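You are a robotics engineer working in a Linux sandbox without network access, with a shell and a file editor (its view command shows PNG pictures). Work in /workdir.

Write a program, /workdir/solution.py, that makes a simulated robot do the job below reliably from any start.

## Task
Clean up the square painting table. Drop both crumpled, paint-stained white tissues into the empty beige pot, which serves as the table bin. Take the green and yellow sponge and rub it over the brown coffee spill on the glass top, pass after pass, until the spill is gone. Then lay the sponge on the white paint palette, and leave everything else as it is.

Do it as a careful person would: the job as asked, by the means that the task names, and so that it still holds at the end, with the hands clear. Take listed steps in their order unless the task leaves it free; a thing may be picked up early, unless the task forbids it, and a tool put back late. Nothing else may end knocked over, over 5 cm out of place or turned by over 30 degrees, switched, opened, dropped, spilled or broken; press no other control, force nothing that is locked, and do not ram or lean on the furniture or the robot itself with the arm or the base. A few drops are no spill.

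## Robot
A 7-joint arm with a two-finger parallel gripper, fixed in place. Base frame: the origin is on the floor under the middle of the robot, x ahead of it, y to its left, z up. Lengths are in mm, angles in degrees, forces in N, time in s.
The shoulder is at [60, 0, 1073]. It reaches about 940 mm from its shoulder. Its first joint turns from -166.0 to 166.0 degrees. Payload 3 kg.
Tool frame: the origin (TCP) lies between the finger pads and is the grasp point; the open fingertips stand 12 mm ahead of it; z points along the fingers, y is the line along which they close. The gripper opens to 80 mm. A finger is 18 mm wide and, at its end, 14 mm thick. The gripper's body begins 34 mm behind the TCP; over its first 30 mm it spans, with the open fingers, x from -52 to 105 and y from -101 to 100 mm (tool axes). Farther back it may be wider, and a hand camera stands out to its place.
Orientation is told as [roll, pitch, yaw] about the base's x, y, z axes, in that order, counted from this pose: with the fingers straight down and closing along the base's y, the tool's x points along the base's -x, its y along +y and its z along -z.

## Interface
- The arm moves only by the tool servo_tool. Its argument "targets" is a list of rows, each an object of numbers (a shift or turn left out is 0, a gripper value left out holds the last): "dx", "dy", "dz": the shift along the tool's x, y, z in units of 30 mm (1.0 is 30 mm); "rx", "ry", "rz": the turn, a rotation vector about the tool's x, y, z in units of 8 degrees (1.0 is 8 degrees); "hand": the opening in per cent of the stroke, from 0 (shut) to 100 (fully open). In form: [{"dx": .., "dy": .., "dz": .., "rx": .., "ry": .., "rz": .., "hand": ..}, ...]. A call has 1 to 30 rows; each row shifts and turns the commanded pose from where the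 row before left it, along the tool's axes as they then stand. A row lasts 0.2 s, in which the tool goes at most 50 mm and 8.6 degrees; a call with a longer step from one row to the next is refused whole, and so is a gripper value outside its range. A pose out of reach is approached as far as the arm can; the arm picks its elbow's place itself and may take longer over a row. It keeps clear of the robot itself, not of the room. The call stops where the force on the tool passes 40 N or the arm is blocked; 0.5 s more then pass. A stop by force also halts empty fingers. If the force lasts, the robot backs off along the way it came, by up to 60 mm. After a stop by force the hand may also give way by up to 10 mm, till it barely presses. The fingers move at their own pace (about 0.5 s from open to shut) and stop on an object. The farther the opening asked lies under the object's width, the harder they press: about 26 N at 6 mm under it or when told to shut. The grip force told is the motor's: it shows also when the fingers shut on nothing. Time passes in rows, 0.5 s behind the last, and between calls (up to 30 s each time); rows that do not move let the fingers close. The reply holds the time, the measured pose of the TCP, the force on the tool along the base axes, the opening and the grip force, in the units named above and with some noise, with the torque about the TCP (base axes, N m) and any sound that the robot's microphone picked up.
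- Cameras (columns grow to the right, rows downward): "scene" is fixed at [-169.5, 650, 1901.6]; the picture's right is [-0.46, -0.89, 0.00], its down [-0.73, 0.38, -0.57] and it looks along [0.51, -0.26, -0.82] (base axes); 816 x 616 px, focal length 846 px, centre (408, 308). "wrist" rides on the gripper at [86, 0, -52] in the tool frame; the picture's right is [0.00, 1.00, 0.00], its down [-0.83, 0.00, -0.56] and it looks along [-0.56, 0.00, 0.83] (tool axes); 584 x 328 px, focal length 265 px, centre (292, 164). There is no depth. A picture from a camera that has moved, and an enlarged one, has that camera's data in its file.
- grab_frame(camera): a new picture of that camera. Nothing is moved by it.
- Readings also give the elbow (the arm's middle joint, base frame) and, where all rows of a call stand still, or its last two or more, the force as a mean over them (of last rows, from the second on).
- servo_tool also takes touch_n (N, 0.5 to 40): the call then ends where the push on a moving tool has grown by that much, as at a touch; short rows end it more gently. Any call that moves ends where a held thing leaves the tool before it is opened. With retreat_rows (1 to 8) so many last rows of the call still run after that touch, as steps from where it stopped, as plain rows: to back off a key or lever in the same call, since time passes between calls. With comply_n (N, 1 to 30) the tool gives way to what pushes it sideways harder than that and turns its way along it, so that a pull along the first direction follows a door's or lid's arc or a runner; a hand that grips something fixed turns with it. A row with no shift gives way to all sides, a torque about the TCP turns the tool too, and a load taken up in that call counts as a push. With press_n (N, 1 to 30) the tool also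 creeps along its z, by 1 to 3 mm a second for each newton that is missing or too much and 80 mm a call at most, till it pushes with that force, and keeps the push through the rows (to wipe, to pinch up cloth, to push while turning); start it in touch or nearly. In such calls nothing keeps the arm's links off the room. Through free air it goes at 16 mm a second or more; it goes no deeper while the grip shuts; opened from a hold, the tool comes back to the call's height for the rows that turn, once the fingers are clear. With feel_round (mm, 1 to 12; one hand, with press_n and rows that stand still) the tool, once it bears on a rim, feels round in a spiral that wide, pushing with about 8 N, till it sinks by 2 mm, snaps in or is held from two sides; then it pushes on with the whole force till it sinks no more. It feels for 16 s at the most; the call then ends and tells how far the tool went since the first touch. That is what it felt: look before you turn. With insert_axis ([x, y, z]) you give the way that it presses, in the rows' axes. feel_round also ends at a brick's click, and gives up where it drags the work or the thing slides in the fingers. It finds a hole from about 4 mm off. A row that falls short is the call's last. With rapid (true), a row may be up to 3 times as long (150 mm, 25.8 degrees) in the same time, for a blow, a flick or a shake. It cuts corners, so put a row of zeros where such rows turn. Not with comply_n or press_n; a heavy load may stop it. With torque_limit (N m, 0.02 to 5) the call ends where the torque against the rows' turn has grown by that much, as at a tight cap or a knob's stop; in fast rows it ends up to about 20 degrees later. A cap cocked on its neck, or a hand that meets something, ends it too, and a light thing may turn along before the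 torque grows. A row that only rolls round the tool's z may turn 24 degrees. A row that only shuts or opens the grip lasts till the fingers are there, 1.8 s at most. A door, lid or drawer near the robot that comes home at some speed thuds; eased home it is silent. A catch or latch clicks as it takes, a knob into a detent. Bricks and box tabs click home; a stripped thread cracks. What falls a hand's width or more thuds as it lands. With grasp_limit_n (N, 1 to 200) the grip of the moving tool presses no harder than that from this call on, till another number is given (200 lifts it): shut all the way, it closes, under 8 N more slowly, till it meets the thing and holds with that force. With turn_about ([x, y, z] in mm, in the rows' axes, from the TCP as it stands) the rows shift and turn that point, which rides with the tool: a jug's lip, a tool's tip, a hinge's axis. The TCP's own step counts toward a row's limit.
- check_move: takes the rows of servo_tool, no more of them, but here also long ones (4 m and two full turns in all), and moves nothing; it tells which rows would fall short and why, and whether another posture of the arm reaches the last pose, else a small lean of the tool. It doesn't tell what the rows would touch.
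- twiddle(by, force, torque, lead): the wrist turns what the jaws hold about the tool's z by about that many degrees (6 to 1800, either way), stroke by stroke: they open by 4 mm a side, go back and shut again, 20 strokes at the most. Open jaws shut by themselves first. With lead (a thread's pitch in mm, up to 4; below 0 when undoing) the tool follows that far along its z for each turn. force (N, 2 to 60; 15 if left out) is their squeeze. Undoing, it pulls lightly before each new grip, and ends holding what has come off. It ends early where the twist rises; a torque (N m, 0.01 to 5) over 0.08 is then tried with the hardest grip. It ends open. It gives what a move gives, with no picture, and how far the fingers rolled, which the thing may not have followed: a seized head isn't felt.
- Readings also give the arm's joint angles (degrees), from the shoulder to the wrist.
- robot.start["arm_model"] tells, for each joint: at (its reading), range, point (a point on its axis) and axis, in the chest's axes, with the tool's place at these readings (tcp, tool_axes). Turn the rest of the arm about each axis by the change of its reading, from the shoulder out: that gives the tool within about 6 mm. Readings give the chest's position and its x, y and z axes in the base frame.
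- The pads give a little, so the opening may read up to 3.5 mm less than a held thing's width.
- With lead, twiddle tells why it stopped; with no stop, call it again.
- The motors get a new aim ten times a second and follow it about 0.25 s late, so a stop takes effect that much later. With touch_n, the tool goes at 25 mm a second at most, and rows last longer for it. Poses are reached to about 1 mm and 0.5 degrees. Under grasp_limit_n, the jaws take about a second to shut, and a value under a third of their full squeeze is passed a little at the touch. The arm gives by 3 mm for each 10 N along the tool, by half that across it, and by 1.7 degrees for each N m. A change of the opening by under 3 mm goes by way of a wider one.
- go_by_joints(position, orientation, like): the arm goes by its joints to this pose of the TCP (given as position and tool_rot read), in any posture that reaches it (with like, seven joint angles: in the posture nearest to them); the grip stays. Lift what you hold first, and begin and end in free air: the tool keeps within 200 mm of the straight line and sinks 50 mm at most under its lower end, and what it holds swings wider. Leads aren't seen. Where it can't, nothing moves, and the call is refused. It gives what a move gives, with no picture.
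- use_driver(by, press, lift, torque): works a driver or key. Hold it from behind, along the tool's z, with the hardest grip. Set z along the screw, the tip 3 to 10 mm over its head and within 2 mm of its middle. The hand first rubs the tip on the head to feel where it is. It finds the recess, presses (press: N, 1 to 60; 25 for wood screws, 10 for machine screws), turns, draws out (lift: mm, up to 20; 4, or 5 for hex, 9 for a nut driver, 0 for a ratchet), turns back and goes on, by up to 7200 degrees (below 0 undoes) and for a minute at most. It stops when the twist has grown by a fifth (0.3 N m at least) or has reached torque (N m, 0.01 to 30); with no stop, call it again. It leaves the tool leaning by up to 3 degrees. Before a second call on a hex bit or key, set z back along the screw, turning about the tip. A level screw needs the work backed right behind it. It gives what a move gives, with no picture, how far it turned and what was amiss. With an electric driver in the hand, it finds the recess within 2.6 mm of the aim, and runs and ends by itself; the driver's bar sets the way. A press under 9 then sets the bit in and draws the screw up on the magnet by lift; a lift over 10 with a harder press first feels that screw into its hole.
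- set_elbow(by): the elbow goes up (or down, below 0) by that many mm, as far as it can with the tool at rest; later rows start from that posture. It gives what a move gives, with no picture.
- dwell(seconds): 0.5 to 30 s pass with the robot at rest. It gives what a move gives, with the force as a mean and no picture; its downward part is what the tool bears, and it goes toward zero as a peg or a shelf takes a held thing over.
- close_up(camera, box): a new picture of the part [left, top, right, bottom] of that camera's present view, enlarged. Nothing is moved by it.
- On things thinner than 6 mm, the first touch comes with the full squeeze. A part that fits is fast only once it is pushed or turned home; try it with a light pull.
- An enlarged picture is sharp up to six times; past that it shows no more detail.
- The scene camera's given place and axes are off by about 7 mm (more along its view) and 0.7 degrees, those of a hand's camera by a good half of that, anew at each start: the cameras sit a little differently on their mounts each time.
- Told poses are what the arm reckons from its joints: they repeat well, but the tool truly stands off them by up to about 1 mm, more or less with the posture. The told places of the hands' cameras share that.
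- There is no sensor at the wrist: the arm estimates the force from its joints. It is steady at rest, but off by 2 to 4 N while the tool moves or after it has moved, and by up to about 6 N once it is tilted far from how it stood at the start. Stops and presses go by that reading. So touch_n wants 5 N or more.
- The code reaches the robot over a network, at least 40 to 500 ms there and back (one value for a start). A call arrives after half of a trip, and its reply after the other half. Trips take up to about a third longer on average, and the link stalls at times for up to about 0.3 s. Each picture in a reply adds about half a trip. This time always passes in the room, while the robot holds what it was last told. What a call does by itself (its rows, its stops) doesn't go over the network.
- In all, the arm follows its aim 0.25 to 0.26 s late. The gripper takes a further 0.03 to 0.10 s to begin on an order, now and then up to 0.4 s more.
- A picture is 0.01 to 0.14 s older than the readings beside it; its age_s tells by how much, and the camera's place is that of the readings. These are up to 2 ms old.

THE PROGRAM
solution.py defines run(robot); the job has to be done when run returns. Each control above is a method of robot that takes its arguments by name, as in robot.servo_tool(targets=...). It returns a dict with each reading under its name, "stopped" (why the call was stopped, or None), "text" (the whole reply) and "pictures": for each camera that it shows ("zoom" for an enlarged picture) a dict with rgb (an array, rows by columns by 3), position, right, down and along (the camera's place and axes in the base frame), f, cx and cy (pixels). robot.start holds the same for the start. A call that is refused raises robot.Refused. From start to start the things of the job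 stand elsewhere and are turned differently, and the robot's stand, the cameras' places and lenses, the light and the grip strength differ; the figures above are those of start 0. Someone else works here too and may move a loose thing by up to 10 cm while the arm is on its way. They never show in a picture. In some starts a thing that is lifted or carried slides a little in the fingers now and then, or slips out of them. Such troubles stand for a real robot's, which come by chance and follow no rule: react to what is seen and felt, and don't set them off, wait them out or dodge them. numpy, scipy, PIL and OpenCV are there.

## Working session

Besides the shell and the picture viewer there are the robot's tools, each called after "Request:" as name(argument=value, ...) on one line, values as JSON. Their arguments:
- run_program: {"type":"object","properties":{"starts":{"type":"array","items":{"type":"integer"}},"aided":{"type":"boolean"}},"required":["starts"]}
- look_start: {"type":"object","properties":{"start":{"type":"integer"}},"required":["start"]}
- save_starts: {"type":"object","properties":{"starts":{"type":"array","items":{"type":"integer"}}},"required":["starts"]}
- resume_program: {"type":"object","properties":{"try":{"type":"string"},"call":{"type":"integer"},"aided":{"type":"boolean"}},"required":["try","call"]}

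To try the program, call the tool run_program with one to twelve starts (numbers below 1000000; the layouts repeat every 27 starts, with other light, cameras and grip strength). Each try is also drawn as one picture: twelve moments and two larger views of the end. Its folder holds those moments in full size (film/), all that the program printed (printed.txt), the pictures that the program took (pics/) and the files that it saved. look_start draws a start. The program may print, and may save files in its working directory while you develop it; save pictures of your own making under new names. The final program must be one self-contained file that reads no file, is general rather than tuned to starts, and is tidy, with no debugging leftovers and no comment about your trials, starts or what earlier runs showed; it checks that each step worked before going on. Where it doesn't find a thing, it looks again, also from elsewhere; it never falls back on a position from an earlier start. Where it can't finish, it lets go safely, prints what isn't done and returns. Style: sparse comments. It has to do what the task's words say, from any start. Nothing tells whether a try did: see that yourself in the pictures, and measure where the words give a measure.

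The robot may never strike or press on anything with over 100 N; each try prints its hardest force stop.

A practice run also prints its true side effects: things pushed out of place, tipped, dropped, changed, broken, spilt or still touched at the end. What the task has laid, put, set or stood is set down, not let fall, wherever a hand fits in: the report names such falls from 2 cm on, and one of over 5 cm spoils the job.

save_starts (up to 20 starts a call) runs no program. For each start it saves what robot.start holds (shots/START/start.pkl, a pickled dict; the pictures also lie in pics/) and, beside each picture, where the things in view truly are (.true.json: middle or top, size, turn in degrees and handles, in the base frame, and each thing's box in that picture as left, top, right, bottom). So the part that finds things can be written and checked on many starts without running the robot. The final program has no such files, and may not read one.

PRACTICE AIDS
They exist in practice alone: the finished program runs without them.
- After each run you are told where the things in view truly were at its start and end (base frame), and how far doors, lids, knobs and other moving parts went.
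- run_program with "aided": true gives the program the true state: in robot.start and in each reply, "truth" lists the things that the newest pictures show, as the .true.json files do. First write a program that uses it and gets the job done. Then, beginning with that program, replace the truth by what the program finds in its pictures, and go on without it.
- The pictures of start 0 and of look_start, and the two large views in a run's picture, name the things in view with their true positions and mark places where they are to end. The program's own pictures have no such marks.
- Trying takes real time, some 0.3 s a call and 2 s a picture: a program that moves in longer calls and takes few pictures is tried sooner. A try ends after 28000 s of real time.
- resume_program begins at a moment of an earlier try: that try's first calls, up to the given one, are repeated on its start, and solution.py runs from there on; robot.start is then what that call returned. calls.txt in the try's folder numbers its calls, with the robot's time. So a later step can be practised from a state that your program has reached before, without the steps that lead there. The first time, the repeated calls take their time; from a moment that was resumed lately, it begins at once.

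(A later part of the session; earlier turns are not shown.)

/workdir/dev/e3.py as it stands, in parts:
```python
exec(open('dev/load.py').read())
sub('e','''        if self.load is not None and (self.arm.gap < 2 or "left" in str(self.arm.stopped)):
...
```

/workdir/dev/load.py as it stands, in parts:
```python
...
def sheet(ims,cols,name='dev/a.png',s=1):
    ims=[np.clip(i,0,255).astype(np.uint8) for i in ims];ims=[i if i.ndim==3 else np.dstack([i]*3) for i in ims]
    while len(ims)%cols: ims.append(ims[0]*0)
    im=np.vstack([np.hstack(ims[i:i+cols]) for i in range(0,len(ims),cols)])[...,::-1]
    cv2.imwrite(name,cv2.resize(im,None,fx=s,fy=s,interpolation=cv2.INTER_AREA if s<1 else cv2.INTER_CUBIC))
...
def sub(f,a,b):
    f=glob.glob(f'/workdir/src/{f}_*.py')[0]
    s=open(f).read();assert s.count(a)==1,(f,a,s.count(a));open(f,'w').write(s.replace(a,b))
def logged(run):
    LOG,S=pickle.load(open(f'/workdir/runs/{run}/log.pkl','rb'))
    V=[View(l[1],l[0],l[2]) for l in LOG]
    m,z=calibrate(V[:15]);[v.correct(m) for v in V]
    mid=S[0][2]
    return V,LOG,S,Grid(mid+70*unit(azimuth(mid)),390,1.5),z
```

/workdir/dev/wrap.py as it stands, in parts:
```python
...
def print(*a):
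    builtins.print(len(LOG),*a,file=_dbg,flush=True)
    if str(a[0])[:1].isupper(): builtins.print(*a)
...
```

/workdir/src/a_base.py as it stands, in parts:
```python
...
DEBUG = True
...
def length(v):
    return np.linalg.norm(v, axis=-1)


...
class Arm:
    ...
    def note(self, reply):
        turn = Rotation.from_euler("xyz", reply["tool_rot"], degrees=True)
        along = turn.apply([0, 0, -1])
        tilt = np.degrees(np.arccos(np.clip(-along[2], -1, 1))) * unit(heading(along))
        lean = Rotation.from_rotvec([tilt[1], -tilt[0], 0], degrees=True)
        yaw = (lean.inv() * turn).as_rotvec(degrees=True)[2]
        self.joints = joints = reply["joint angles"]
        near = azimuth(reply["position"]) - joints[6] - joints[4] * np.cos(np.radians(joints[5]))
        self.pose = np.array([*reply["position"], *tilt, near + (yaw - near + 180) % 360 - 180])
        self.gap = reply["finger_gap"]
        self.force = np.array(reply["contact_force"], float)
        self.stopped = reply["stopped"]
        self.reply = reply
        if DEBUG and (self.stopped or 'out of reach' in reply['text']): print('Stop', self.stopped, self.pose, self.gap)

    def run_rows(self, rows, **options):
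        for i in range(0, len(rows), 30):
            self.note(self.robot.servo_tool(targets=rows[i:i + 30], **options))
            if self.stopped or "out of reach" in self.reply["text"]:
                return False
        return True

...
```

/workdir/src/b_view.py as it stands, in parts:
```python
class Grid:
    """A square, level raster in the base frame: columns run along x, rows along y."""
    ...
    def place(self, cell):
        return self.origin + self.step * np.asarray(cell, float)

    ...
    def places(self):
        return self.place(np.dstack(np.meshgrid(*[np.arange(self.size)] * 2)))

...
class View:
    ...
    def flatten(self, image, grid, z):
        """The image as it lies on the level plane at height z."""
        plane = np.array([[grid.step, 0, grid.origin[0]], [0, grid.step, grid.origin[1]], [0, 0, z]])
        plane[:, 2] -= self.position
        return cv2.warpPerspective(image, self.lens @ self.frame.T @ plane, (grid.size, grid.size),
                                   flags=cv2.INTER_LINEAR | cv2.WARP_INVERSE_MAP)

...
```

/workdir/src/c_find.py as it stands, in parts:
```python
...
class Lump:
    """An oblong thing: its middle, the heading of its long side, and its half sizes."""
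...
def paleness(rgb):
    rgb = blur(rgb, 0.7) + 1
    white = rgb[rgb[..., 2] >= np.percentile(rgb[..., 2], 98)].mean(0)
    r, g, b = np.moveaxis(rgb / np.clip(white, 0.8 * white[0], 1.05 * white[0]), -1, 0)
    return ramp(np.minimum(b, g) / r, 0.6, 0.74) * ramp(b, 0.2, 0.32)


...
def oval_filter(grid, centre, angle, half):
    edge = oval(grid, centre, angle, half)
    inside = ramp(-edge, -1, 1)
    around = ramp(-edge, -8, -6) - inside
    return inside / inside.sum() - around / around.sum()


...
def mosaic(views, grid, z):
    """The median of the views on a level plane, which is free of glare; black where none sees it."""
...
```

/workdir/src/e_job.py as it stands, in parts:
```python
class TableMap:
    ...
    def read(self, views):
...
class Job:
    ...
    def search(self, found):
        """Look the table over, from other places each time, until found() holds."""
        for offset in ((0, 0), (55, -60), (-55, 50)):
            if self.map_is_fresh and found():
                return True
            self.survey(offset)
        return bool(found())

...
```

Request:
run_program(starts=[68,69,63,58,51,54])

```text
start 68: the program ran to its end; ended at 679 s after 349 calls; force stops 0; side effects: none; picture: runs/015_start68/film.png
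truly, at the start (base frame, mm): crumpled tissue middle [711.0, 512.0, 762.0]; brush pot middle [740.0, 425.0, 800.0], turned -90.0 degrees; crumpled tissue middle [583.0, 411.0, 763.0]; sponge middle [452.0, 305.0, 766.0]; used palette middle [475.0, 517.0, 754.0], turned -90.0 degrees; lentil doughnut middle [336.0, 340.0, 767.0]; steel bowl middle [317.0, 365.0, 766.0], turned -90.0 degrees; lentil doughnut middle [334.0, 391.0, 766.0]; chutney cup middle [287.0, 369.0, 771.0], turned -90.0 degrees; magenta pencil middle [333.0, 440.0, 780.0], turned 97.0 degrees; bottom tape on the garden painting middle [615.0, 317.0, 751.0], turned -92.0 degrees; cream paper scrap middle [231.0, 345.0, 750.0], turned -81.0 degrees; right tape on the garden painting middle [696.0, 252.0, 750.0], turned -1.0 degrees
truly, at the end (base frame, mm): crumpled tissue middle [729.0, 418.0, 768.0]; brush pot middle [740.0, 426.0, 800.0], turned -88.0 degrees; crumpled tissue middle [753.0, 434.0, 772.0]; sponge middle [476.0, 525.0, 775.0]; used palette middle [475.0, 517.0, 754.0], turned -90.0 degrees; pink test scrap middle [870.0, 434.0, 750.0], turned -89.0 degrees; striped paper straw middle [655.0, 605.0, 852.0], turned -90.0 degrees; left tape on the yellow painting middle [845.0, 362.0, 750.0], turned 0.0 degrees; round glass middle [973.0, 542.0, 802.0], turned -90.0 degrees; size two fine brush middle [818.0, 577.0, 752.0], turned 138.0 degrees; ribbed glass middle [620.0, 472.0, 821.0], turned -90.0 degrees; size zero fine brush middle [819.0, 584.0, 752.0], turned 138.0 degrees; size eight round brush middle [870.0, 580.0, 754.0], turned 133.0 degrees; flared glass middle [640.0, 603.0, 824.0], turned -90.0 degrees; left tape on the garden painting middle [703.0, 362.0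, 750.0], turned 0.0 degrees; size six round brush middle [895.0, 323.0, 754.0], turned -87.0 degrees
truly, parts that move: greeting card cover turns from 0 (shut) to 178 (open) degrees: 36 at the start, 36 to 36 on the way, 36 at the end
Stop None [ 315.2  506.9 1010.8   31.5   21.1  213.8] 79.9
Stop None [ 402.6  592.3 1014.5   27.3   18.5  214.3] 79.9
Stop None [ 314.8  505.9 1012.    31.1   21.1  214.3] 79.9
Stop None [ 402.9  592.1 1015.9   27.5   18.4  214. ] 79.9
Stop None [ 315.3  506.4 1012.1   31.1   20.7  213.8] 79.6
Stop None [ 402.3  592.6 1015.6   27.3   18.4  214.2] 79.6
Stop None [ 640.1  325.6 1024.6   19.3   13.1  214. ] 79.6
Stop None [ 297.3  426.3 1029.4   15.6   10.7  214. ] 79.9
Stop None [ 394.1  417.7 1014.3   28.6   19.1  213.7] 79.9
Stop None [ 315.5  506.5 1012.1   31.    21.1  214.1] 79.9
Stop None [ 402.3  592.5 1015.2   27.4   18.8  214.2] 79.9
Stop None [ 471.9  235.8 1036.7   10.1    6.9  213.9] 79.6
Stop None [ 552.7  238.4 1020.2   22.9   15.6  214.2] 79.6
Stop None [ 394.5  416.5 1014.    28.7   19.5  214.1] 79.6
Stop None [ 314.9  506.6 1012.9   31.3   21.2  213.9] 79.6
Stop None [ 402.9  592.3 1015.6   27.6   18.6  213.8] 79.6
Stop stopped in row 4: the force on the tool changed by as much as was asked; the commanded pose now lies on the row's line, as far along as the tool got [477.  525.8 786.5  -0.1  -0.  196.7] 25.4
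Stop None [ 316.   505.9 1012.6   31.1   21.5  214.2] 75.1
Stop None [ 402.5  592.5 1015.4   27.4   18.4  213.9] 75.1

start 69: the program ran to its end; ended at 497 s after 232 calls; force stops 0; side effects: none; picture: runs/015_start69/film.png
truly, at the start (base frame, mm): crumpled tissue middle [573.0, 503.0, 762.0]; brush pot middle [800.0, 468.0, 800.0], turned -5.0 degrees; crumpled tissue middle [583.0, 461.0, 763.0]; sponge middle [435.0, 350.0, 766.0]; used palette middle [475.0, 567.0, 754.0], turned -90.0 degrees; chutney cup middle [287.0, 419.0, 771.0], turned -90.0 degrees; cream paper scrap middle [231.0, 395.0, 750.0], turned -81.0 degrees; magenta pencil middle [333.0, 490.0, 780.0], turned 97.0 degrees; lentil doughnut middle [336.0, 390.0, 767.0]; steel bowl middle [317.0, 415.0, 766.0], turned -90.0 degrees; lentil doughnut middle [334.0, 441.0, 766.0]; right tape on the unfinished painting middle [286.0, 514.0, 750.0], turned 0.0 degrees; bottom tape on the unfinished painting middle [208.0, 575.0, 751.0], turned -90.0 degrees; unfinished bouquet painting middle [291.0, 569.0, 750.0], turned -90.0 degrees; top tape on the unfinished painting middle [373.0, 571.0, 751.0], turned -90.0 degrees; left tape on the unfinished painting middle [297.0, 625.0, 750.0], turned 0.0 degrees
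truly, at the end (base frame, mm): crumpled tissue middle [804.0, 452.0, 770.0]; brush pot middle [800.0, 468.0, 800.0], turned -5.0 degrees; crumpled tissue middle [813.0, 477.0, 769.0]; sponge middle [477.0, 575.0, 775.0]; used palette middle [475.0, 567.0, 754.0], turned -90.0 degrees; pink test scrap middle [870.0, 484.0, 750.0], turned -89.0 degrees; striped paper straw middle [655.0, 655.0, 852.0], turned -90.0 degrees; left tape on the yellow painting middle [845.0, 412.0, 750.0], turned 0.0 degrees; ribbed glass middle [620.0, 522.0, 821.0], turned -90.0 degrees; size two fine brush middle [818.0, 627.0, 752.0], turned 138.0 degrees; left tape on the garden painting middle [703.0, 412.0, 750.0], turned 0.0 degrees; round glass middle [973.0, 592.0, 802.0], turned -90.0 degrees; size zero fine brush middle [819.0, 634.0, 752.0], turned 138.0 degrees; size eight round brush middle [870.0, 630.0, 754.0], turned 133.0 degrees; yellow painting middle [842.0, 358.0, 750.0], turned -90.0 degrees; size six round brush middle [895.0, 373.0, 754.0], turned -87.0 degrees
Stop None [514.8 505.6 843.9  28.9  -4.7 -14.2] 79.7
Stop None [ 752.9  450.1 1004.6   26.1   10.6  202.4] 80.0
Stop None [448.5 309.4 806.8   0.   -0.2 213.6] 25.8
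Stop None [ 322.1  472.1 1029.1   15.3   11.   215.4] 76.2

start 63: the program ran to its end; ended at 676 s after 363 calls; force stops 0; side effects: none; picture: runs/015_start63/film.png
truly, at the start (base frame, mm): crumpled tissue middle [700.0, 401.0, 762.0]; brush pot middle [779.0, 385.0, 800.0], turned 178.0 degrees; crumpled tissue middle [583.0, 361.0, 763.0]; sponge middle [435.0, 250.0, 766.0]; used palette middle [475.0, 467.0, 754.0], turned -90.0 degrees; magenta pencil middle [333.0, 390.0, 780.0], turned 97.0 degrees; unfinished bouquet painting middle [290.0, 469.0, 750.0], turned -90.0 degrees; left tape on the unfinished painting middle [297.0, 525.0, 750.0], turned 0.0 degrees; right tape on the unfinished painting middle [286.0, 414.0, 750.0], turned 0.0 degrees; bottom tape on the unfinished painting middle [207.0, 475.0, 751.0], turned -90.0 degrees; right tape on the finished painting middle [293.0, 564.0, 750.0], turned 1.0 degrees; top tape on the unfinished painting middle [373.0, 471.0, 751.0], turned -90.0 degrees; lentil doughnut middle [334.0, 341.0, 766.0]; chutney cup middle [286.0, 319.0, 771.0], turned -90.0 degrees; finished bouquet painting middle [295.0, 620.0, 750.0], turned -88.0 degrees; steel bowl middle [317.0, 315.0, 766.0], turned -90.0 degrees
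truly, at the end (base frame, mm): crumpled tissue middle [778.0, 399.0, 768.0]; brush pot middle [783.0, 385.0, 800.0], turned 171.0 degrees; crumpled tissue middle [783.0, 366.0, 769.0]; sponge middle [476.0, 474.0, 775.0]; used palette middle [475.0, 467.0, 754.0], turned -90.0 degrees; pink test scrap middle [870.0, 385.0, 750.0], turned -89.0 degrees; round glass middle [973.0, 492.0, 802.0], turned -90.0 degrees; left tape on the yellow painting middle [845.0, 312.0, 750.0], turned 0.0 degrees; striped paper straw middle [655.0, 555.0, 852.0], turned -90.0 degrees; size two fine brush middle [817.0, 527.0, 752.0], turned 138.0 degrees; size eight round brush middle [870.0, 530.0, 754.0], turned 133.0 degrees; size zero fine brush middle [819.0, 534.0, 752.0], turned 138.0 degrees; size six round brush middle [895.0, 273.0, 754.0], turned -87.0 degrees; ribbed glass middle [620.0, 422.0, 821.0], turned -90.0 degrees; yellow painting middle [842.0, 258.0, 750.0], turned -90.0 degrees; left tape on the garden painting middle [703.0, 312.0, 750.0], turned 0.0 degrees
truly, parts that move: greeting card cover turns from 0 (shut) to 178 (open) degrees: 36 at the start, 36 to 36 on the way, 36 at the end
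Stop None [ 462.4  193.6 1036.3   10.6    6.3  210.9] 80.1
Stop None [ 320.3  473.6 1011.8   32.5   19.4  210.6] 80.1
Stop None [ 412.3  554.  1014.3   28.2   17.   211.1] 80.1
Stop None [778.6 383.3 929.1   5.9   5.4  43.5] 6.9
Stop None [ 543.7  193.8 1020.    23.4   14.   211.1] 79.8
Stop None [ 320.4  472.4 1012.3   32.7   19.2  210.7] 79.8
Stop None [ 412.4  554.8 1015.3   28.6   17.2  211. ] 79.8
Stop None [ 461.7  194.3 1037.7   10.4    6.1  210.8] 79.5
Stop None [ 321.3  473.2 1012.3   32.4   19.2  210.5] 79.5
Stop None [ 412.5  554.  1015.6   28.3   16.9  210.8] 79.5
Stop None [ 461.6  193.8 1037.2   10.4    6.5  211.1] 79.8
Stop None [ 543.6  192.6 1020.9   23.7   14.1  211. ] 79.8
Stop None [ 395.3  380.  1013.9   29.4   17.7  211. ] 79.8
Stop None [ 320.7  473.1 1011.8   32.2   19.5  211.2] 79.8
Stop None [ 412.5  553.9 1015.7   28.4   17.1  210.9] 79.8
Stop None [ 462.7  193.6 1037.8   10.6    6.3  211.4] 79.5
Stop None [ 543.2  192.6 1020.3   23.8   14.   210.6] 79.5
Stop None [ 394.1  379.9 1014.8   29.5   17.9  211.1] 79.5
Stop None [ 320.   472.8 1013.    32.2   19.5  211. ] 79.5
Stop None [ 412.   554.6 1015.6   28.3   17.1  211. ] 79.5
Stop None [ 486.8  460.7 1018.3   25.4   15.2  211. ] 79.5
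Stop None [ 560.7  367.9 1021.5   22.7   13.7  210.9] 79.5
Stop None [ 635.1  274.4 1024.4   19.7   11.9  210.9] 79.5
Stop None [ 543.   193.1 1020.1   23.6   13.9  211.1] 76.5
Stop None [ 320.7  473.2 1013.3   31.9   19.5  210.8] 76.5
Stop None [ 412.1  554.5 1015.6   28.3   16.9  211.1] 76.5

start 58: the program ran to its end; ended at 562 s after 272 calls; force stops 0; side effects: none; picture: runs/015_start58/film.png
truly, at the start (base frame, mm): crumpled tissue middle [690.0, -120.0, 762.0]; brush pot middle [810.0, -267.0, 800.0], turned -57.0 degrees; crumpled tissue middle [668.0, -157.0, 763.0]; sponge middle [484.0, -131.0, 766.0]; used palette middle [666.0, -5.0, 754.0], turned -135.0 degrees; lentil doughnut middle [442.0, -32.0, 767.0]; chutney cup middle [428.0, 23.0, 771.0], turned -135.0 degrees; steel bowl middle [447.0, -1.0, 766.0], turned -135.0 degrees; lentil doughnut middle [477.0, 5.0, 766.0]; magenta pencil middle [511.0, 41.0, 780.0], turned 52.0 degrees; cream paper scrap middle [372.0, 45.0, 750.0], turned -126.0 degrees; right tape on the unfinished painting middle [495.0, 90.0, 750.0], turned -45.0 degrees; bottom tape on the garden painting middle [623.0, -246.0, 751.0], turned -137.0 degrees
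truly, at the end (base frame, mm): crumpled tissue middle [822.0, -252.0, 777.0]; brush pot middle [810.0, -267.0, 800.0], turned -57.0 degrees; crumpled tissue middle [801.0, -272.0, 767.0]; sponge middle [673.0, -3.0, 775.0]; used palette middle [666.0, -5.0, 754.0], turned -135.0 degrees; left tape on the yellow painting middle [818.0, -376.0, 750.0], turned -45.0 degrees; pink test scrap middle [887.0, -343.0, 750.0], turned -134.0 degrees; yellow painting middle [778.0, -413.0, 750.0], turned -135.0 degrees; size six round brush middle [826.0, -440.0, 754.0], turned -132.0 degrees; top tape on the garden painting middle [720.0, -380.0, 751.0], turned -136.0 degrees; top tape on the yellow painting middle [810.0, -447.0, 751.0], turned -134.0 degrees; left tape on the garden painting middle [718.0, -276.0, 750.0], turned -45.0 degrees; right tape on the yellow painting middle [742.0, -453.0, 750.0], turned -45.0 degrees; garden painting middle [674.0, -311.0, 750.0], turned -135.0 degrees; ribbed glass middle [737.0, -140.0, 821.0], turned -135.0 degrees; round glass middle [1036.0, -340.0, 802.0], turned -135.0 degrees
Stop None [ 469.4 -249.7 1019.1   25.8   -9.6  159.7] 79.9
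Stop None [ 523.   -18.  1013.9   32.3  -12.1  159.4] 79.9
Stop None [ 549.9   98.3 1010.9   35.2  -13.2  159.3] 79.9
Stop None [ 670.4   76.7 1014.3   31.   -11.6  159.3] 79.9
Stop None [ 643.2  -38.6 1016.7   27.8  -10.4  159.4] 79.9
Stop None [ 591.  -271.6 1023.3   21.4   -7.8  159.5] 79.9
Stop None [ 711.9 -293.  1029.1   17.4   -6.5  159.6] 79.9
Stop None [ 765.2  -60.6 1021.7   23.5   -8.6  159.3] 79.9
Stop None [ 791.4   57.1 1018.6   26.7  -10.1  159.5] 79.9
Stop None [ 469.  -249.9 1020.4   25.9   -9.3  159.5] 79.9
Stop None [ 550.1   97.9 1012.5   35.4  -13.1  159.5] 79.9
Stop None [ 670.    76.9 1016.3   30.9  -11.4  159.5] 79.9
Stop None [653.8 -71.9 843.6  13.6 -25.3 -63.6] 79.9
Stop None [ 766.8 -241.8 1005.1   24.3  -13.8  150.2] 79.9
Stop None [ 474.8   66.2 1027.9   18.1   -6.8  159.5] 79.9
Stop None [ 469.3 -250.5 1021.2   25.8   -9.8  159.7] 79.9
Stop None [ 549.5   98.  1012.4   34.9  -13.3  159.3] 79.9
Stop None [ 670.3   77.1 1015.3   30.9  -11.5  159.6] 79.9
Stop None [ 644.3  -38.7 1018.2   27.9  -10.2  159.3] 79.9
Stop None [ 616.4 -155.3 1021.8   24.8   -9.1  159.2] 79.9
Stop None [ 590.8 -271.8 1024.9   21.6   -7.8  159.8] 79.9
Stop None [ 712.2 -293.2 1030.    17.    -6.6  159.4] 79.9
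Stop None [ 764.8  -60.2 1023.6   23.3   -8.5  159.4] 79.9
Stop None [ 792.    54.8 1019.6   26.6  -10.3  159.3] 79.9
Stop stopped in row 4: the force on the tool changed by as much as was asked; the commanded pose now lies on the row's line, as far along as the tool got [672.9  -2.2 787.    0.3   0.1 -49.9] 25.2
Stop None [ 446.8  -60.  1034.1   14.7   -5.6  159.8] 75.4
Stop None [ 418.9 -185.8 1038.    11.    -4.3  159.5] 75.4
Stop None [ 469.7 -250.3 1020.7   26.1   -9.6  159.3] 75.4
Stop None [ 549.4   98.4 1013.3   35.3  -13.   159.5] 75.4
Stop None [ 670.8   77.1 1015.8   31.2  -11.8  159.5] 75.4
Stop None [ 643.5  -39.  1018.4   28.1  -10.5  159.4] 75.4
Stop None [ 616.9 -154.9 1021.8   24.7   -9.3  159.6] 75.4
Stop None [ 590.6 -271.1 1025.2   21.6   -8.1  159.6] 75.4

start 51: the program ran to its end; ended at 489 s after 248 calls; force stops 0; side effects: none; picture: runs/015_start51/film.png
truly, at the start (base frame, mm): crumpled tissue middle [726.0, -84.0, 762.0]; brush pot middle [861.0, -255.0, 800.0], turned 63.0 degrees; crumpled tissue middle [703.0, -122.0, 763.0]; sponge middle [520.0, -95.0, 766.0]; used palette middle [701.0, 30.0, 754.0], turned -135.0 degrees
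truly, at the end (base frame, mm): crumpled tissue middle [844.0, -257.0, 768.0]; brush pot middle [861.0, -255.0, 800.0], turned 63.0 degrees; crumpled tissue middle [876.0, -255.0, 767.0]; sponge middle [707.0, 33.0, 775.0]; used palette middle [701.0, 30.0, 754.0], turned -135.0 degrees; pink test scrap middle [922.0, -308.0, 750.0], turned -134.0 degrees; left tape on the yellow painting middle [853.0, -341.0, 750.0], turned -45.0 degrees; size six round brush middle [861.0, -405.0, 754.0], turned -132.0 degrees; round glass middle [1071.0, -305.0, 802.0], turned -135.0 degrees; yellow painting middle [813.0, -378.0, 750.0], turned -135.0 degrees; top tape on the yellow painting middle [845.0, -412.0, 751.0], turned -134.0 degrees; top tape on the garden painting middle [755.0, -345.0, 751.0], turned -136.0 degrees; left tape on the garden painting middle [753.0, -241.0, 750.0], turned -45.0 degrees; size two fine brush middle [986.0, -170.0, 752.0], turned 93.0 degrees; size eight round brush middle [1025.0, -205.0, 754.0], turned 88.0 degrees; striped paper straw middle [891.0, -35.0, 852.0], turned -135.0 degrees
Stop None [ 622.1  -66.7 1051.8   -1.2    0.    -6.9] 80.0
Stop None [ 520.2  -42.7 1032.3   15.2   -4.5  163.2] 80.0
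Stop None [ 501.6 -171.3 1036.2   11.3   -3.3  163.1] 80.0
Stop None [ 555.6 -231.2 1018.9   26.4   -8.   163.6] 80.0
Stop None [ 612.7  121.8 1011.1   36.   -10.7  163.3] 80.0
Stop None [ 735.3  108.8 1014.1   31.8   -9.4  163.3] 80.0
Stop None [ 593.4    3.8 1014.7   33.2   -9.7  163.4] 80.0
Stop None [ 612.4  122.8 1012.1   36.   -11.   163.2] 80.0
Stop None [ 734.9  109.  1015.8   31.8   -9.7  163.1] 80.0
Stop None [ 716.2   -9.2 1018.1   28.3   -8.6  163.3] 80.0
Stop None [ 697.  -126.9 1021.5   25.1   -7.5  163.1] 80.0
Stop None [ 678.4 -244.3 1024.3   22.1   -6.7  163.6] 80.0
Stop None [ 801.2 -257.6 1030.1   17.6   -5.   163.2] 80.0
Stop None [683.8 -42.3 843.1  16.4 -23.8 -59.4] 80.0
Stop None [ 814.8 -230.4 1004.5   24.9  -12.8  152.4] 80.0
Stop None [ 541.2   84.9 1027.7   18.1   -5.8  162.9] 80.0
Stop None [ 555.6 -230.8 1020.3   26.4   -7.8  163.6] 80.0
Stop None [ 556.1 -231.2 1019.7   26.4   -7.9  163.6] 76.1

start 54: the program ran to its end; ended at 442 s after 243 calls; force stops 0; side effects: none; picture: runs/015_start54/film.png
truly, at the start (base frame, mm): crumpled tissue middle [523.0, 503.0, 762.0]; brush pot middle [674.0, 504.0, 800.0], turned -150.0 degrees; crumpled tissue middle [533.0, 461.0, 763.0]; sponge middle [385.0, 350.0, 766.0]; used palette middle [425.0, 567.0, 754.0], turned -90.0 degrees; bottom tape on the garden painting middle [565.0, 367.0, 751.0], turned -92.0 degrees; right tape on the garden painting middle [646.0, 303.0, 750.0], turned 0.0 degrees; garden painting middle [647.0, 357.0, 750.0], turned -90.0 degrees; ribbed glass middle [570.0, 522.0, 821.0], turned -90.0 degrees; lentil doughnut middle [286.0, 390.0, 767.0]; left tape on the garden painting middle [653.0, 412.0, 750.0], turned 0.0 degrees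; top tape on the garden painting middle [728.0, 341.0, 751.0], turned -91.0 degrees; lentil doughnut middle [284.0, 441.0, 766.0]; steel bowl middle [267.0, 415.0, 766.0], turned -90.0 degrees; magenta pencil middle [283.0, 490.0, 780.0], turned 97.0 degrees
truly, at the end (base frame, mm): crumpled tissue middle [681.0, 518.0, 768.0]; brush pot middle [674.0, 504.0, 800.0], turned -150.0 degrees; crumpled tissue middle [681.0, 485.0, 767.0]; sponge middle [425.0, 576.0, 775.0]; used palette middle [425.0, 567.0, 754.0], turned -90.0 degrees; striped paper straw middle [605.0, 655.0, 852.0], turned -90.0 degrees; pink test scrap middle [820.0, 485.0, 750.0], turned -89.0 degrees; size two fine brush middle [767.0, 627.0, 752.0], turned 138.0 degrees; size zero fine brush middle [769.0, 634.0, 752.0], turned 138.0 degrees; round glass middle [923.0, 592.0, 802.0], turned -90.0 degrees; size eight round brush middle [820.0, 630.0, 754.0], turned 133.0 degrees; ribbed glass middle [570.0, 522.0, 821.0], turned -90.0 degrees; flared glass middle [590.0, 653.0, 824.0], turned -90.0 degrees; left tape on the yellow painting middle [795.0, 412.0, 750.0], turned 0.0 degrees; pencil middle [757.0, 678.0, 753.0], turned 131.0 degrees; left tape on the garden painting middle [653.0, 412.0, 750.0], turned 0.0 degrees
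truly, parts that move: greeting card cover turns from 0 (shut) to 178 (open) degrees: 36 at the start, 36 to 36 on the way, 36 at the end
Stop None [ 345.4  447.8 1013.2   26.3   22.2  220. ] 80.0
Stop None [ 257.2  526.5 1010.7   28.9   24.2  220.5] 80.0
Stop None [ 334.6  622.3 1014.4   25.3   21.5  220.4] 80.0
Stop None [ 511.4  462.7 1020.2   19.9   16.8  220.4] 80.0
Stop None [ 505.   556.8 1053.8   -0.    -0.1  220.2] 80.0
Stop None [ 257.9  527.2 1012.6   29.2   24.5  220.1] 80.0
Stop None [ 335.   622.2 1015.3   25.2   21.3  220.3] 80.0
Stop None [465.2 506.5 843.9  28.7  -5.4 -14.1] 80.0
Stop None [ 248.7  446.8 1030.4   14.6   12.   220.2] 80.0
Stop None [ 511.3  461.1 1021.7   20.3   17.   220. ] 80.0
Stop None [ 599.8  382.  1025.1   17.6   14.5  220.3] 80.0
Stop None [ 257.9  528.1 1013.1   28.7   24.2  219.9] 75.6
Stop None [ 334.4  622.4 1015.    25.1   21.1  220.5] 75.6
```

```bash
cd /workdir && cat > dev/e4.py <<'E'
exec(open('dev/load.py').read())
sub('a','''        if DEBUG and (self.stopped or 'out of reach' in reply['text']): print('Stop', self.stopped, self.pose, self.gap)
''','')
sub('a','''            if self.stopped or "out of reach" in self.reply["text"]:
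''','''            if self.stopped or "out of reach" in self.reply["text"]:
                if DEBUG: print(' touch' if 'as much as' in str(self.stopped) else f'Stop {self.stopped}', self.pose, self.gap)
''')
E
python3 dev/e4.py; for s in 68 69 63 58 51 54; do echo == $s; grep -v "cand\|survey\|Stop None\|down\|ring\|parking\|again" runs/015_start$s/dbg.txt | cut -c1-130; done
```

```text
== 68
21 pinch [581.8 410.1 767.3  11.9  27.2  66.8] 13.7 6.3 [-1.1 -0.5  5.1]
23   tissue shown 0.45
23   lifted 6.1
25   pot change 0.39
43 pinch [709.  507.9 773.3   4.4   8.8 154.6] -1.7 70.2 [ 2.2 -0.3 10.1]
43 easier Plan(pose=array([714.3, 504.4, 774.8,   0.8,  14.6, 148.7]), gap=66.50747399813548, room=10.06710433959961, cost=24.6537
43 pot [ 21.7 -12.5] Plan(pose=array([728.8, 391.1, 845.1,   0. ,  -0. , 161.9]), gap=26.0, room=44.64630889892578, cost=0.0020769
44   rim 5.4
44   rim 5.4 [ 0.3 -1.  -2.9]
63 pinch [711.4 510.6 775.8   2.1  13.2 160.7] 3.3 39.6 [ 1.6  2.9 12. ]
63 easier Plan(pose=array([712.6, 507.3, 775.6,   0.5,  15.1, 150.2]), gap=70.5228028862675, room=9.179733276367188, cost=26.78268
65   tissue shown 0.79
65   lifted 2.3
67   pot change 0.44
85 pot [-22.   10.8] Plan(pose=array([749.4, 380.8, 845.2,   0. ,  -0. , 159.5]), gap=26.0, room=43.03794860839844, cost=0.0028312
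86   rim 5.8
86   rim 5.8 [ 1.5 -1.2 -3.9]
105 wipe [535.9 319.6] 5419.127265930176 198
105 sponge [452.4 306.  775.    0.    0.  201. ] 31.5 0.1
106   sponge shown 1.0
106   lifted 25.2
106   rubbed [ 0.4 -0.3 -2.6 -0.1  0.2 -0.2] [ 1.7 -3.2  6.1] 25.7 None
113 lay [476.3 525.5 784.    0.    0.  196.6] 13.5 3.7
114   palette 3734 0.76
114 Stop stopped in row 4: the force on the tool changed by as much as was asked; the commanded pose now lies on the row's line, a
== 69
21 pinch [584.  457.1 767.   13.5  26.   62.8] 14.4 6.0 [-0.7  1.6  4.7]
23   tissue shown 0.6
23   lifted 6.7
25   pot change 0.39
43 pinch [559.4 494.1 768.9  29.   -4.7 -14. ] 4.8 25.4 [-3.7 10.9  9.1]
45   tissue shown 0.52
45   lifted 6.2
47   pot change 0.65
65 wipe [532.4 365.3] 6648.747459411621 214
65 sponge [435.5 349.  774.8   0.    0.  180. ] 21.2 1.6
66   sponge shown 1.0
66   lifted 25.8
66   rubbed [ 2.1 -0.6 -3.   0.4  0.1 -0.2] [ 1.2 -2.4  5.9] 26.4 None
73 lay [476.4 574.2 783.8   0.    0.  214.1] 13.5 3.6
74   palette 3519 0.75
== 63
21 pinch [581.3 358.5 767.5  14.4  25.6  60.6] 14.4 6.3 [-1.5 -0.7  5.3]
23   tissue shown 0.56
23   lifted 6.9
25   pot change 0.39
43 pinch [701.4 379.9 771.    3.8   6.  150.2] 1.3 43.6 [ -6.8 -11.    8.7]
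43 easier Plan(pose=array([705.1, 392.6, 767.3, -13.1,  21.6, 120.3]), gap=64.96241745297965, room=21.88620240537091, cost=3.54466
43 pot [  0. 115.] Plan(pose=array([807.9, 360.1, 844.9,  20.3,  22.1,  47.4]), gap=26.0, room=21.086883544921875, cost=4.56011689
44   rim 5.7
44   rim 5.7 [-1.4 -0.9 -3.2]
63 pinch [705.1 391.8 767.2  -9.8  19.4 115.9] 20.6 3.5 [-1.   2.6  4.3]
65   tissue shown 0.73
65   lifted 5.7
67   pot change 0.52
85 pot [  -4.2 -115.5] Plan(pose=array([810.3, 473.6, 845.3,  21.8,  20.6,  43.4]), gap=26.0, room=19.729278564453125, cost=4.8256
86   rim 5.7
86   rim 5.7 [-0.8  0.1 -2.5]
105 wipe [532.3 266.9] 6083.9975509643555 -3
105 sponge [435.7 250.3 775.1   0.    0.    0. ] 37.5 0.0
106   sponge shown 1.0
106   lifted 26.1
106   rubbed [ 0.2  2.4 -3.2  0.   0.3  0.1] [0.2 2.8 6.5] 26.1 None
113 lay [477.  474.1 784.1   0.    0.   -1.3] 13.5 3.7
114   palette 4325 0.86
== 58
21 pinch [ 664.5 -159.3  767.6   27.5    9.8   19.5] 14.3 6.1 [-1.4  0.3  4.9]
23   tissue shown 0.65
23   lifted 6.2
25   pot change 0.4
43 pinch [ 673.7 -111.7  768.4   13.6  -25.2  -63.5] 5.2 26.2 [-7.2 10.9  9.1]
45   tissue shown 0.57
45   lifted 5.3
47   pot change 0.64
65 wipe [ 565.1 -186. ] 6356.25 -48
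65 sponge [ 484.1 -131.5  775.5    0.     0.   -45. ] 34.6 0.1
66   sponge shown 1.0
66   lifted 25.0
66   rubbed [ 1.9  0.6 -1.8  0.   0.   0.1] [1.6 2.2 5.4] 25.7 None
73 lay [671.9  -1.4 784.5   0.    0.  -50.1] 13.5 3.7
74   palette 4382 0.84
74 Stop stopped in row 4: the force on the tool changed by as much as was asked; the commanded pose now lies on the row's line, as
== 51
21 pinch [ 698.6 -122.8  767.2   27.8    9.4   18.6] 14.2 6.1 [-1.3 -0.2  4.9]
23   tissue shown 0.5
23   lifted 6.2
25   pot change 0.39
43 pinch [706.7 -80.2 768.8  16.4 -23.5 -59.4] 5.7 23.7 [-5.4 11.   9.2]
45   tissue shown 0.52
45   lifted 5.1
47   pot change 0.58
65 wipe [ 598.6 -150.5] 6083.99942779541 -76
65 sponge [518.9 -95.5 775.1   0.    0.  -45. ] 37.5 0.3
66   sponge shown 1.0
66   lifted 25.5
66   rubbed [ 1.4  0.3 -2.4  0.4 -0.3 -0.1] [3.  3.3 6.7] 26.0 None
73 lay [706.3  33.9 784.1   0.    0.  -77. ] 13.5 3.7
74   palette 4198 0.89
== 54
21 pinch [532.7 458.6 767.8  13.3  25.9  62.9] 14.8 6.1 [-1.5  0.1  5.3]
23   tissue shown 0.42
23   lifted 6.4
25   pot change 0.3
43 pinch [508.8 495.3 768.9  28.6  -5.4 -14. ] 4.8 26.9 [-5.7 10.9  9.3]
45   tissue shown 0.5
45   lifted 5.2
47   pot change 0.62
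65 wipe [483.2 367.1] 6391.125 1
65 sponge [386.1 350.8 775.4   0.    0.    0. ] 37.5 0.0
66   sponge shown 1.0
66   lifted 25.2
66   rubbed [-0.1  1.5 -1.2  0.4  0.1  0.1] [-0.4  2.3  6.1] 25.6 None
73 lay [425.8 575.8 784.4   0.    0.    2.6] 13.5 3.7
74   palette 3989 0.84
```

View /workdir/runs/015_start68/film.png

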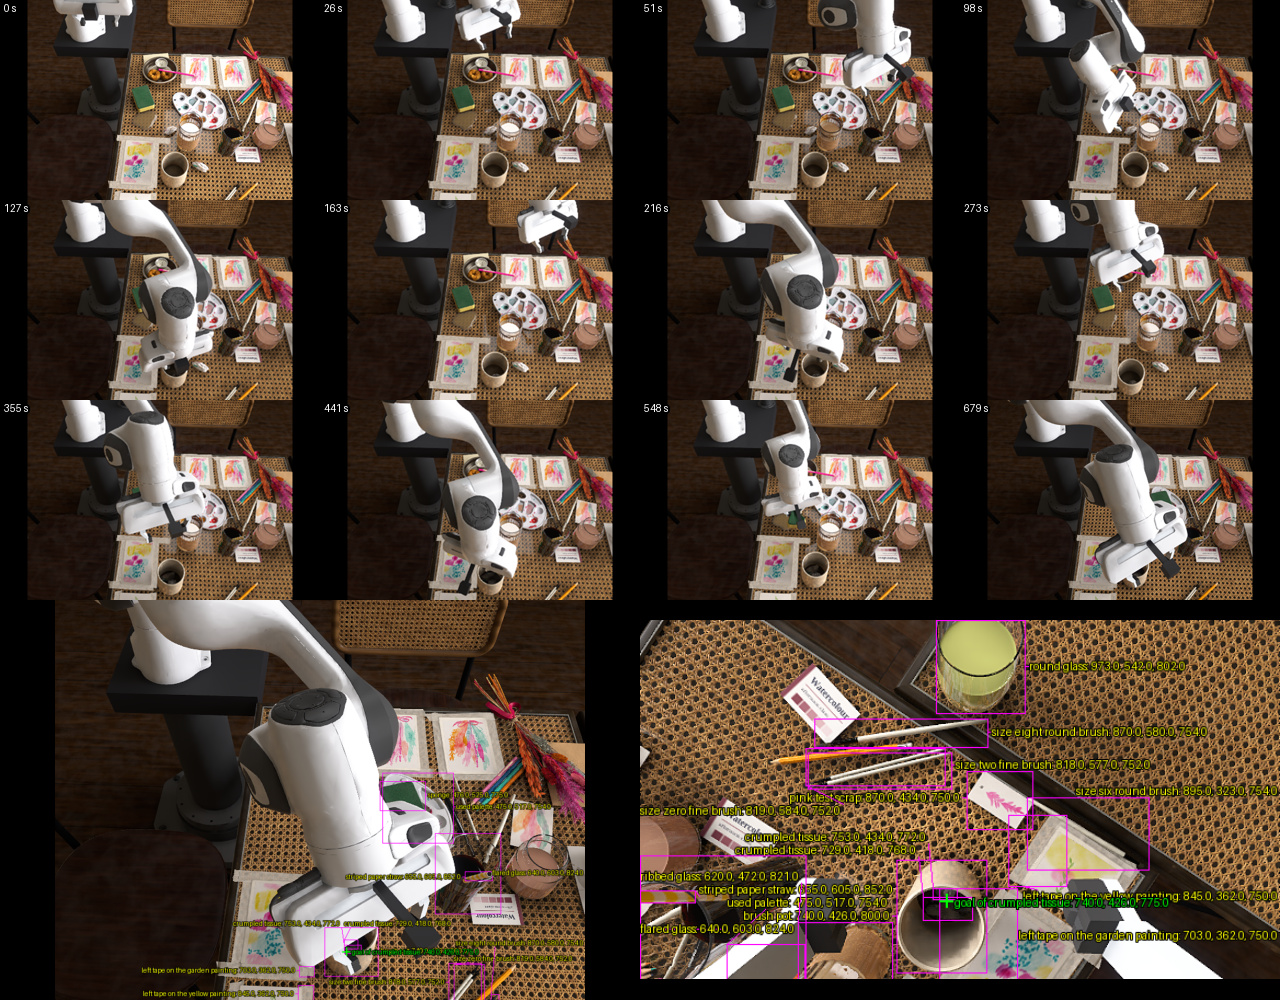

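```bash
cd /workdir && cat > dev/t21.py <<'E'
exec(open('dev/load.py').read())
import re
ims=[]
for r in sys.argv[1:]:
    V,L,S,G0,z=logged(r);txt=open(f'runs/{r}/dbg.txt').read()
    c=np.array(re.search(r'wipe \[(.*?)\]',txt)[1].split(),float);G=Grid(c,90,0.65)
    ims.append(np.vstack([mosaic([v for v in V[a:b] if length(v.position[:2]-c)<260],G,z-3)[::-1] for a,b,_ in (S[0],S[-1])]))
sheet(ims,6)
E
python3 dev/t21.py 015_start{68,69,63,58,51,54}
```

```text
(no output)
```

View /workdir/dev/a.png

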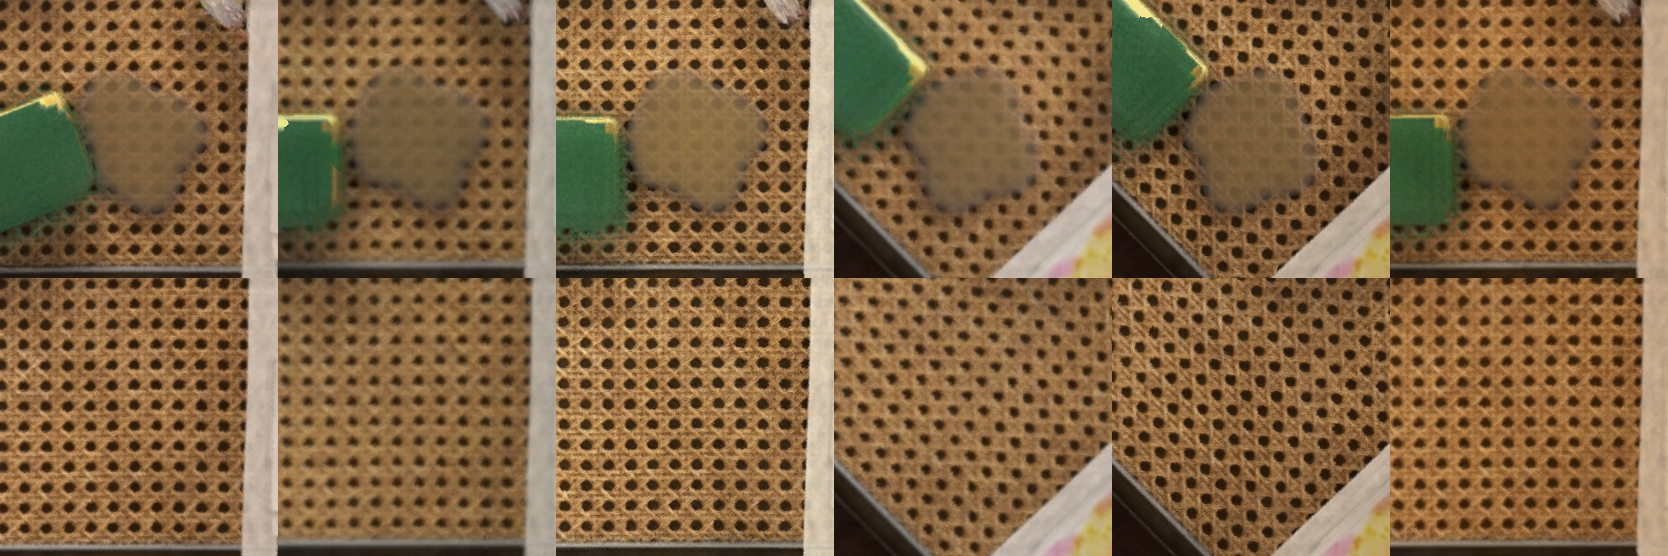

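```bash
cd /workdir && cat > dev/t22.py <<'E'
exec(open('dev/load.py').read())
import re
out=[]
for r in sys.argv[1:]:
    V,L,S,G0,z=logged(r);lines=open(f'runs/{r}/dbg.txt').read().split('\n');c=[]
    for l in lines:
        if 'cand' in l:
            a=re.findall(r'\[(.*?)\]',l);c.append((np.array(a[0].split(),float),np.array(a[1].split(),float)))
        if ' pinch ' in l:
            p=np.array(re.search(r'\[(.*?)\]',l)[1].split(),float);t=min(c[::-1],key=lambda x:length(x[0]-p[:2])//25);c=[]
        if 'tissue shown' in l:
            out.append((V[int(l.split()[0])-1].__dict__,np.r_[t[0],z+12.5],t[1]))
pickle.dump(out,open('dev/pre.pkl','wb'))
E
python3 dev/t22.py 015_start{68,69,63,58,51,54} 010_start{42,43,46,56,61}
cat > dev/t23.py <<'E'
exec(open('dev/load.py').read())
ims=[]
for d,c,f in pickle.load(open('dev/pre.pkl','rb')):
    v=View.__new__(View);v.__dict__.update(d);t=Lump(c,f[0],np.r_[f[1:],12.5])
    G=Grid(c,60,1.0);P=v.flatten(paleness(v.rgb)*v.usable,G,c[2]+2)
    s=cv2.filter2D(P,-1,oval_filter(Grid([0,0],40,1.0),0,t.angle,t.half))
    s[length(G.places()-c[:2])>25]=-1
    k=np.unravel_index(s.argmax(),s.shape)[::-1];print(G.place(k)-c[:2],s.max().round(2),s[60,60].round(2))
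    im=v.flatten(v.rgb,G,c[2]+2);cv2.ellipse(im,((60,60),2*f[1:],f[0]),(0,0,255))
    ims.append(np.hstack([im,np.dstack([P*255]*3)]))
sheet(ims,6,s=1.1)
E
python3 dev/t23.py
```

```text
[4. 9.] 0.5 0.14
[-4.  7.] 0.56 0.49
[ 5. 11.] 0.3 0.03
[21. -3.] 0.54 0.22
[ 6. 10.] 0.38 0.11
[-6. 24.] 0.49 0.38
[12.  3.] 0.23 0.01
[ 13. -18.] 0.46 0.25
[ 8. 14.] 0.31 -0.01
[ 13. -16.] 0.53 0.2
[ 3. 10.] 0.39 0.02
[14.  0.] 0.58 0.2
[ 4. 11.] 0.31 0.05
[17. -1.] 0.5 0.22
[ 5. 12.] 0.4 0.06
[ 4. 18.] 0.52 0.44
[ 9. -4.] 0.37 0.05
[ -1. -16.] 0.62 0.3
[10.  4.] 0.36 -0.02
[ 13. -15.] 0.47 0.14
[ 4. 10.] 0.3 0.05
[18. -1.] 0.54 0.16
```

View /workdir/dev/a.png

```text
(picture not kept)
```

```bash
cd /workdir && grep -n "home\|def withdraw" -A0 src/e_job.py && sed -n '/def withdraw/,$p' src/e_job.py && grep -n "Stop" src/*.py
```

```text
86:        self.spill = self.pot_home = self.doubted = None
--
146:        home = self.arm.pose
--
150:                self.arm.move(shifted(home, [0, aside, 40]), settle=2)
--
233:            if self.pot_home is None:
--
237:            if length(self.map.pot.centre - self.pot_home) < 12:
238:                self.pot_home = None
--
240:                self.move_pot(self.pot_home)
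241:        if self.pot_home is not None:
--
256:        if self.pot_home is None:
257:            self.pot_home = pot.centre
--
437:    def withdraw(self):
    def withdraw(self):
        """Leave nothing in the hand, the pot in its place and the hand well over the table."""
        if self.map is not None:
            self.put_down()
            try:
                self.restore_pot()
            finally:
                self.arm.move(at_height(self.arm.pose, max(self.arm.pose[2], self.table + 250)))


def run(robot):
    job = Job(robot)
    steps = [("finding the table", job.find_work_area),
             ("binning the tissues", job.bin_tissues),
             ("wiping up the spill", job.wipe_spill),
             ("laying the sponge on the palette", job.lay_sponge)]
    try:
        while steps:
            steps[0][1]()
            steps.pop(0)
    except (Unfinished, robot.Refused) as reason:
        print(f"Not done: {', '.join(name for name, _ in steps)} ({reason}).")
    try:
        job.withdraw()
    except (Unfinished, robot.Refused) as reason:
        print(f"Not done: leaving everything in its place ({reason}).")
src/a_base.py:157:                if DEBUG: print(' touch' if 'as much as' in str(self.stopped) else f'Stop {self.stopped}', self.pose, self.gap)
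```

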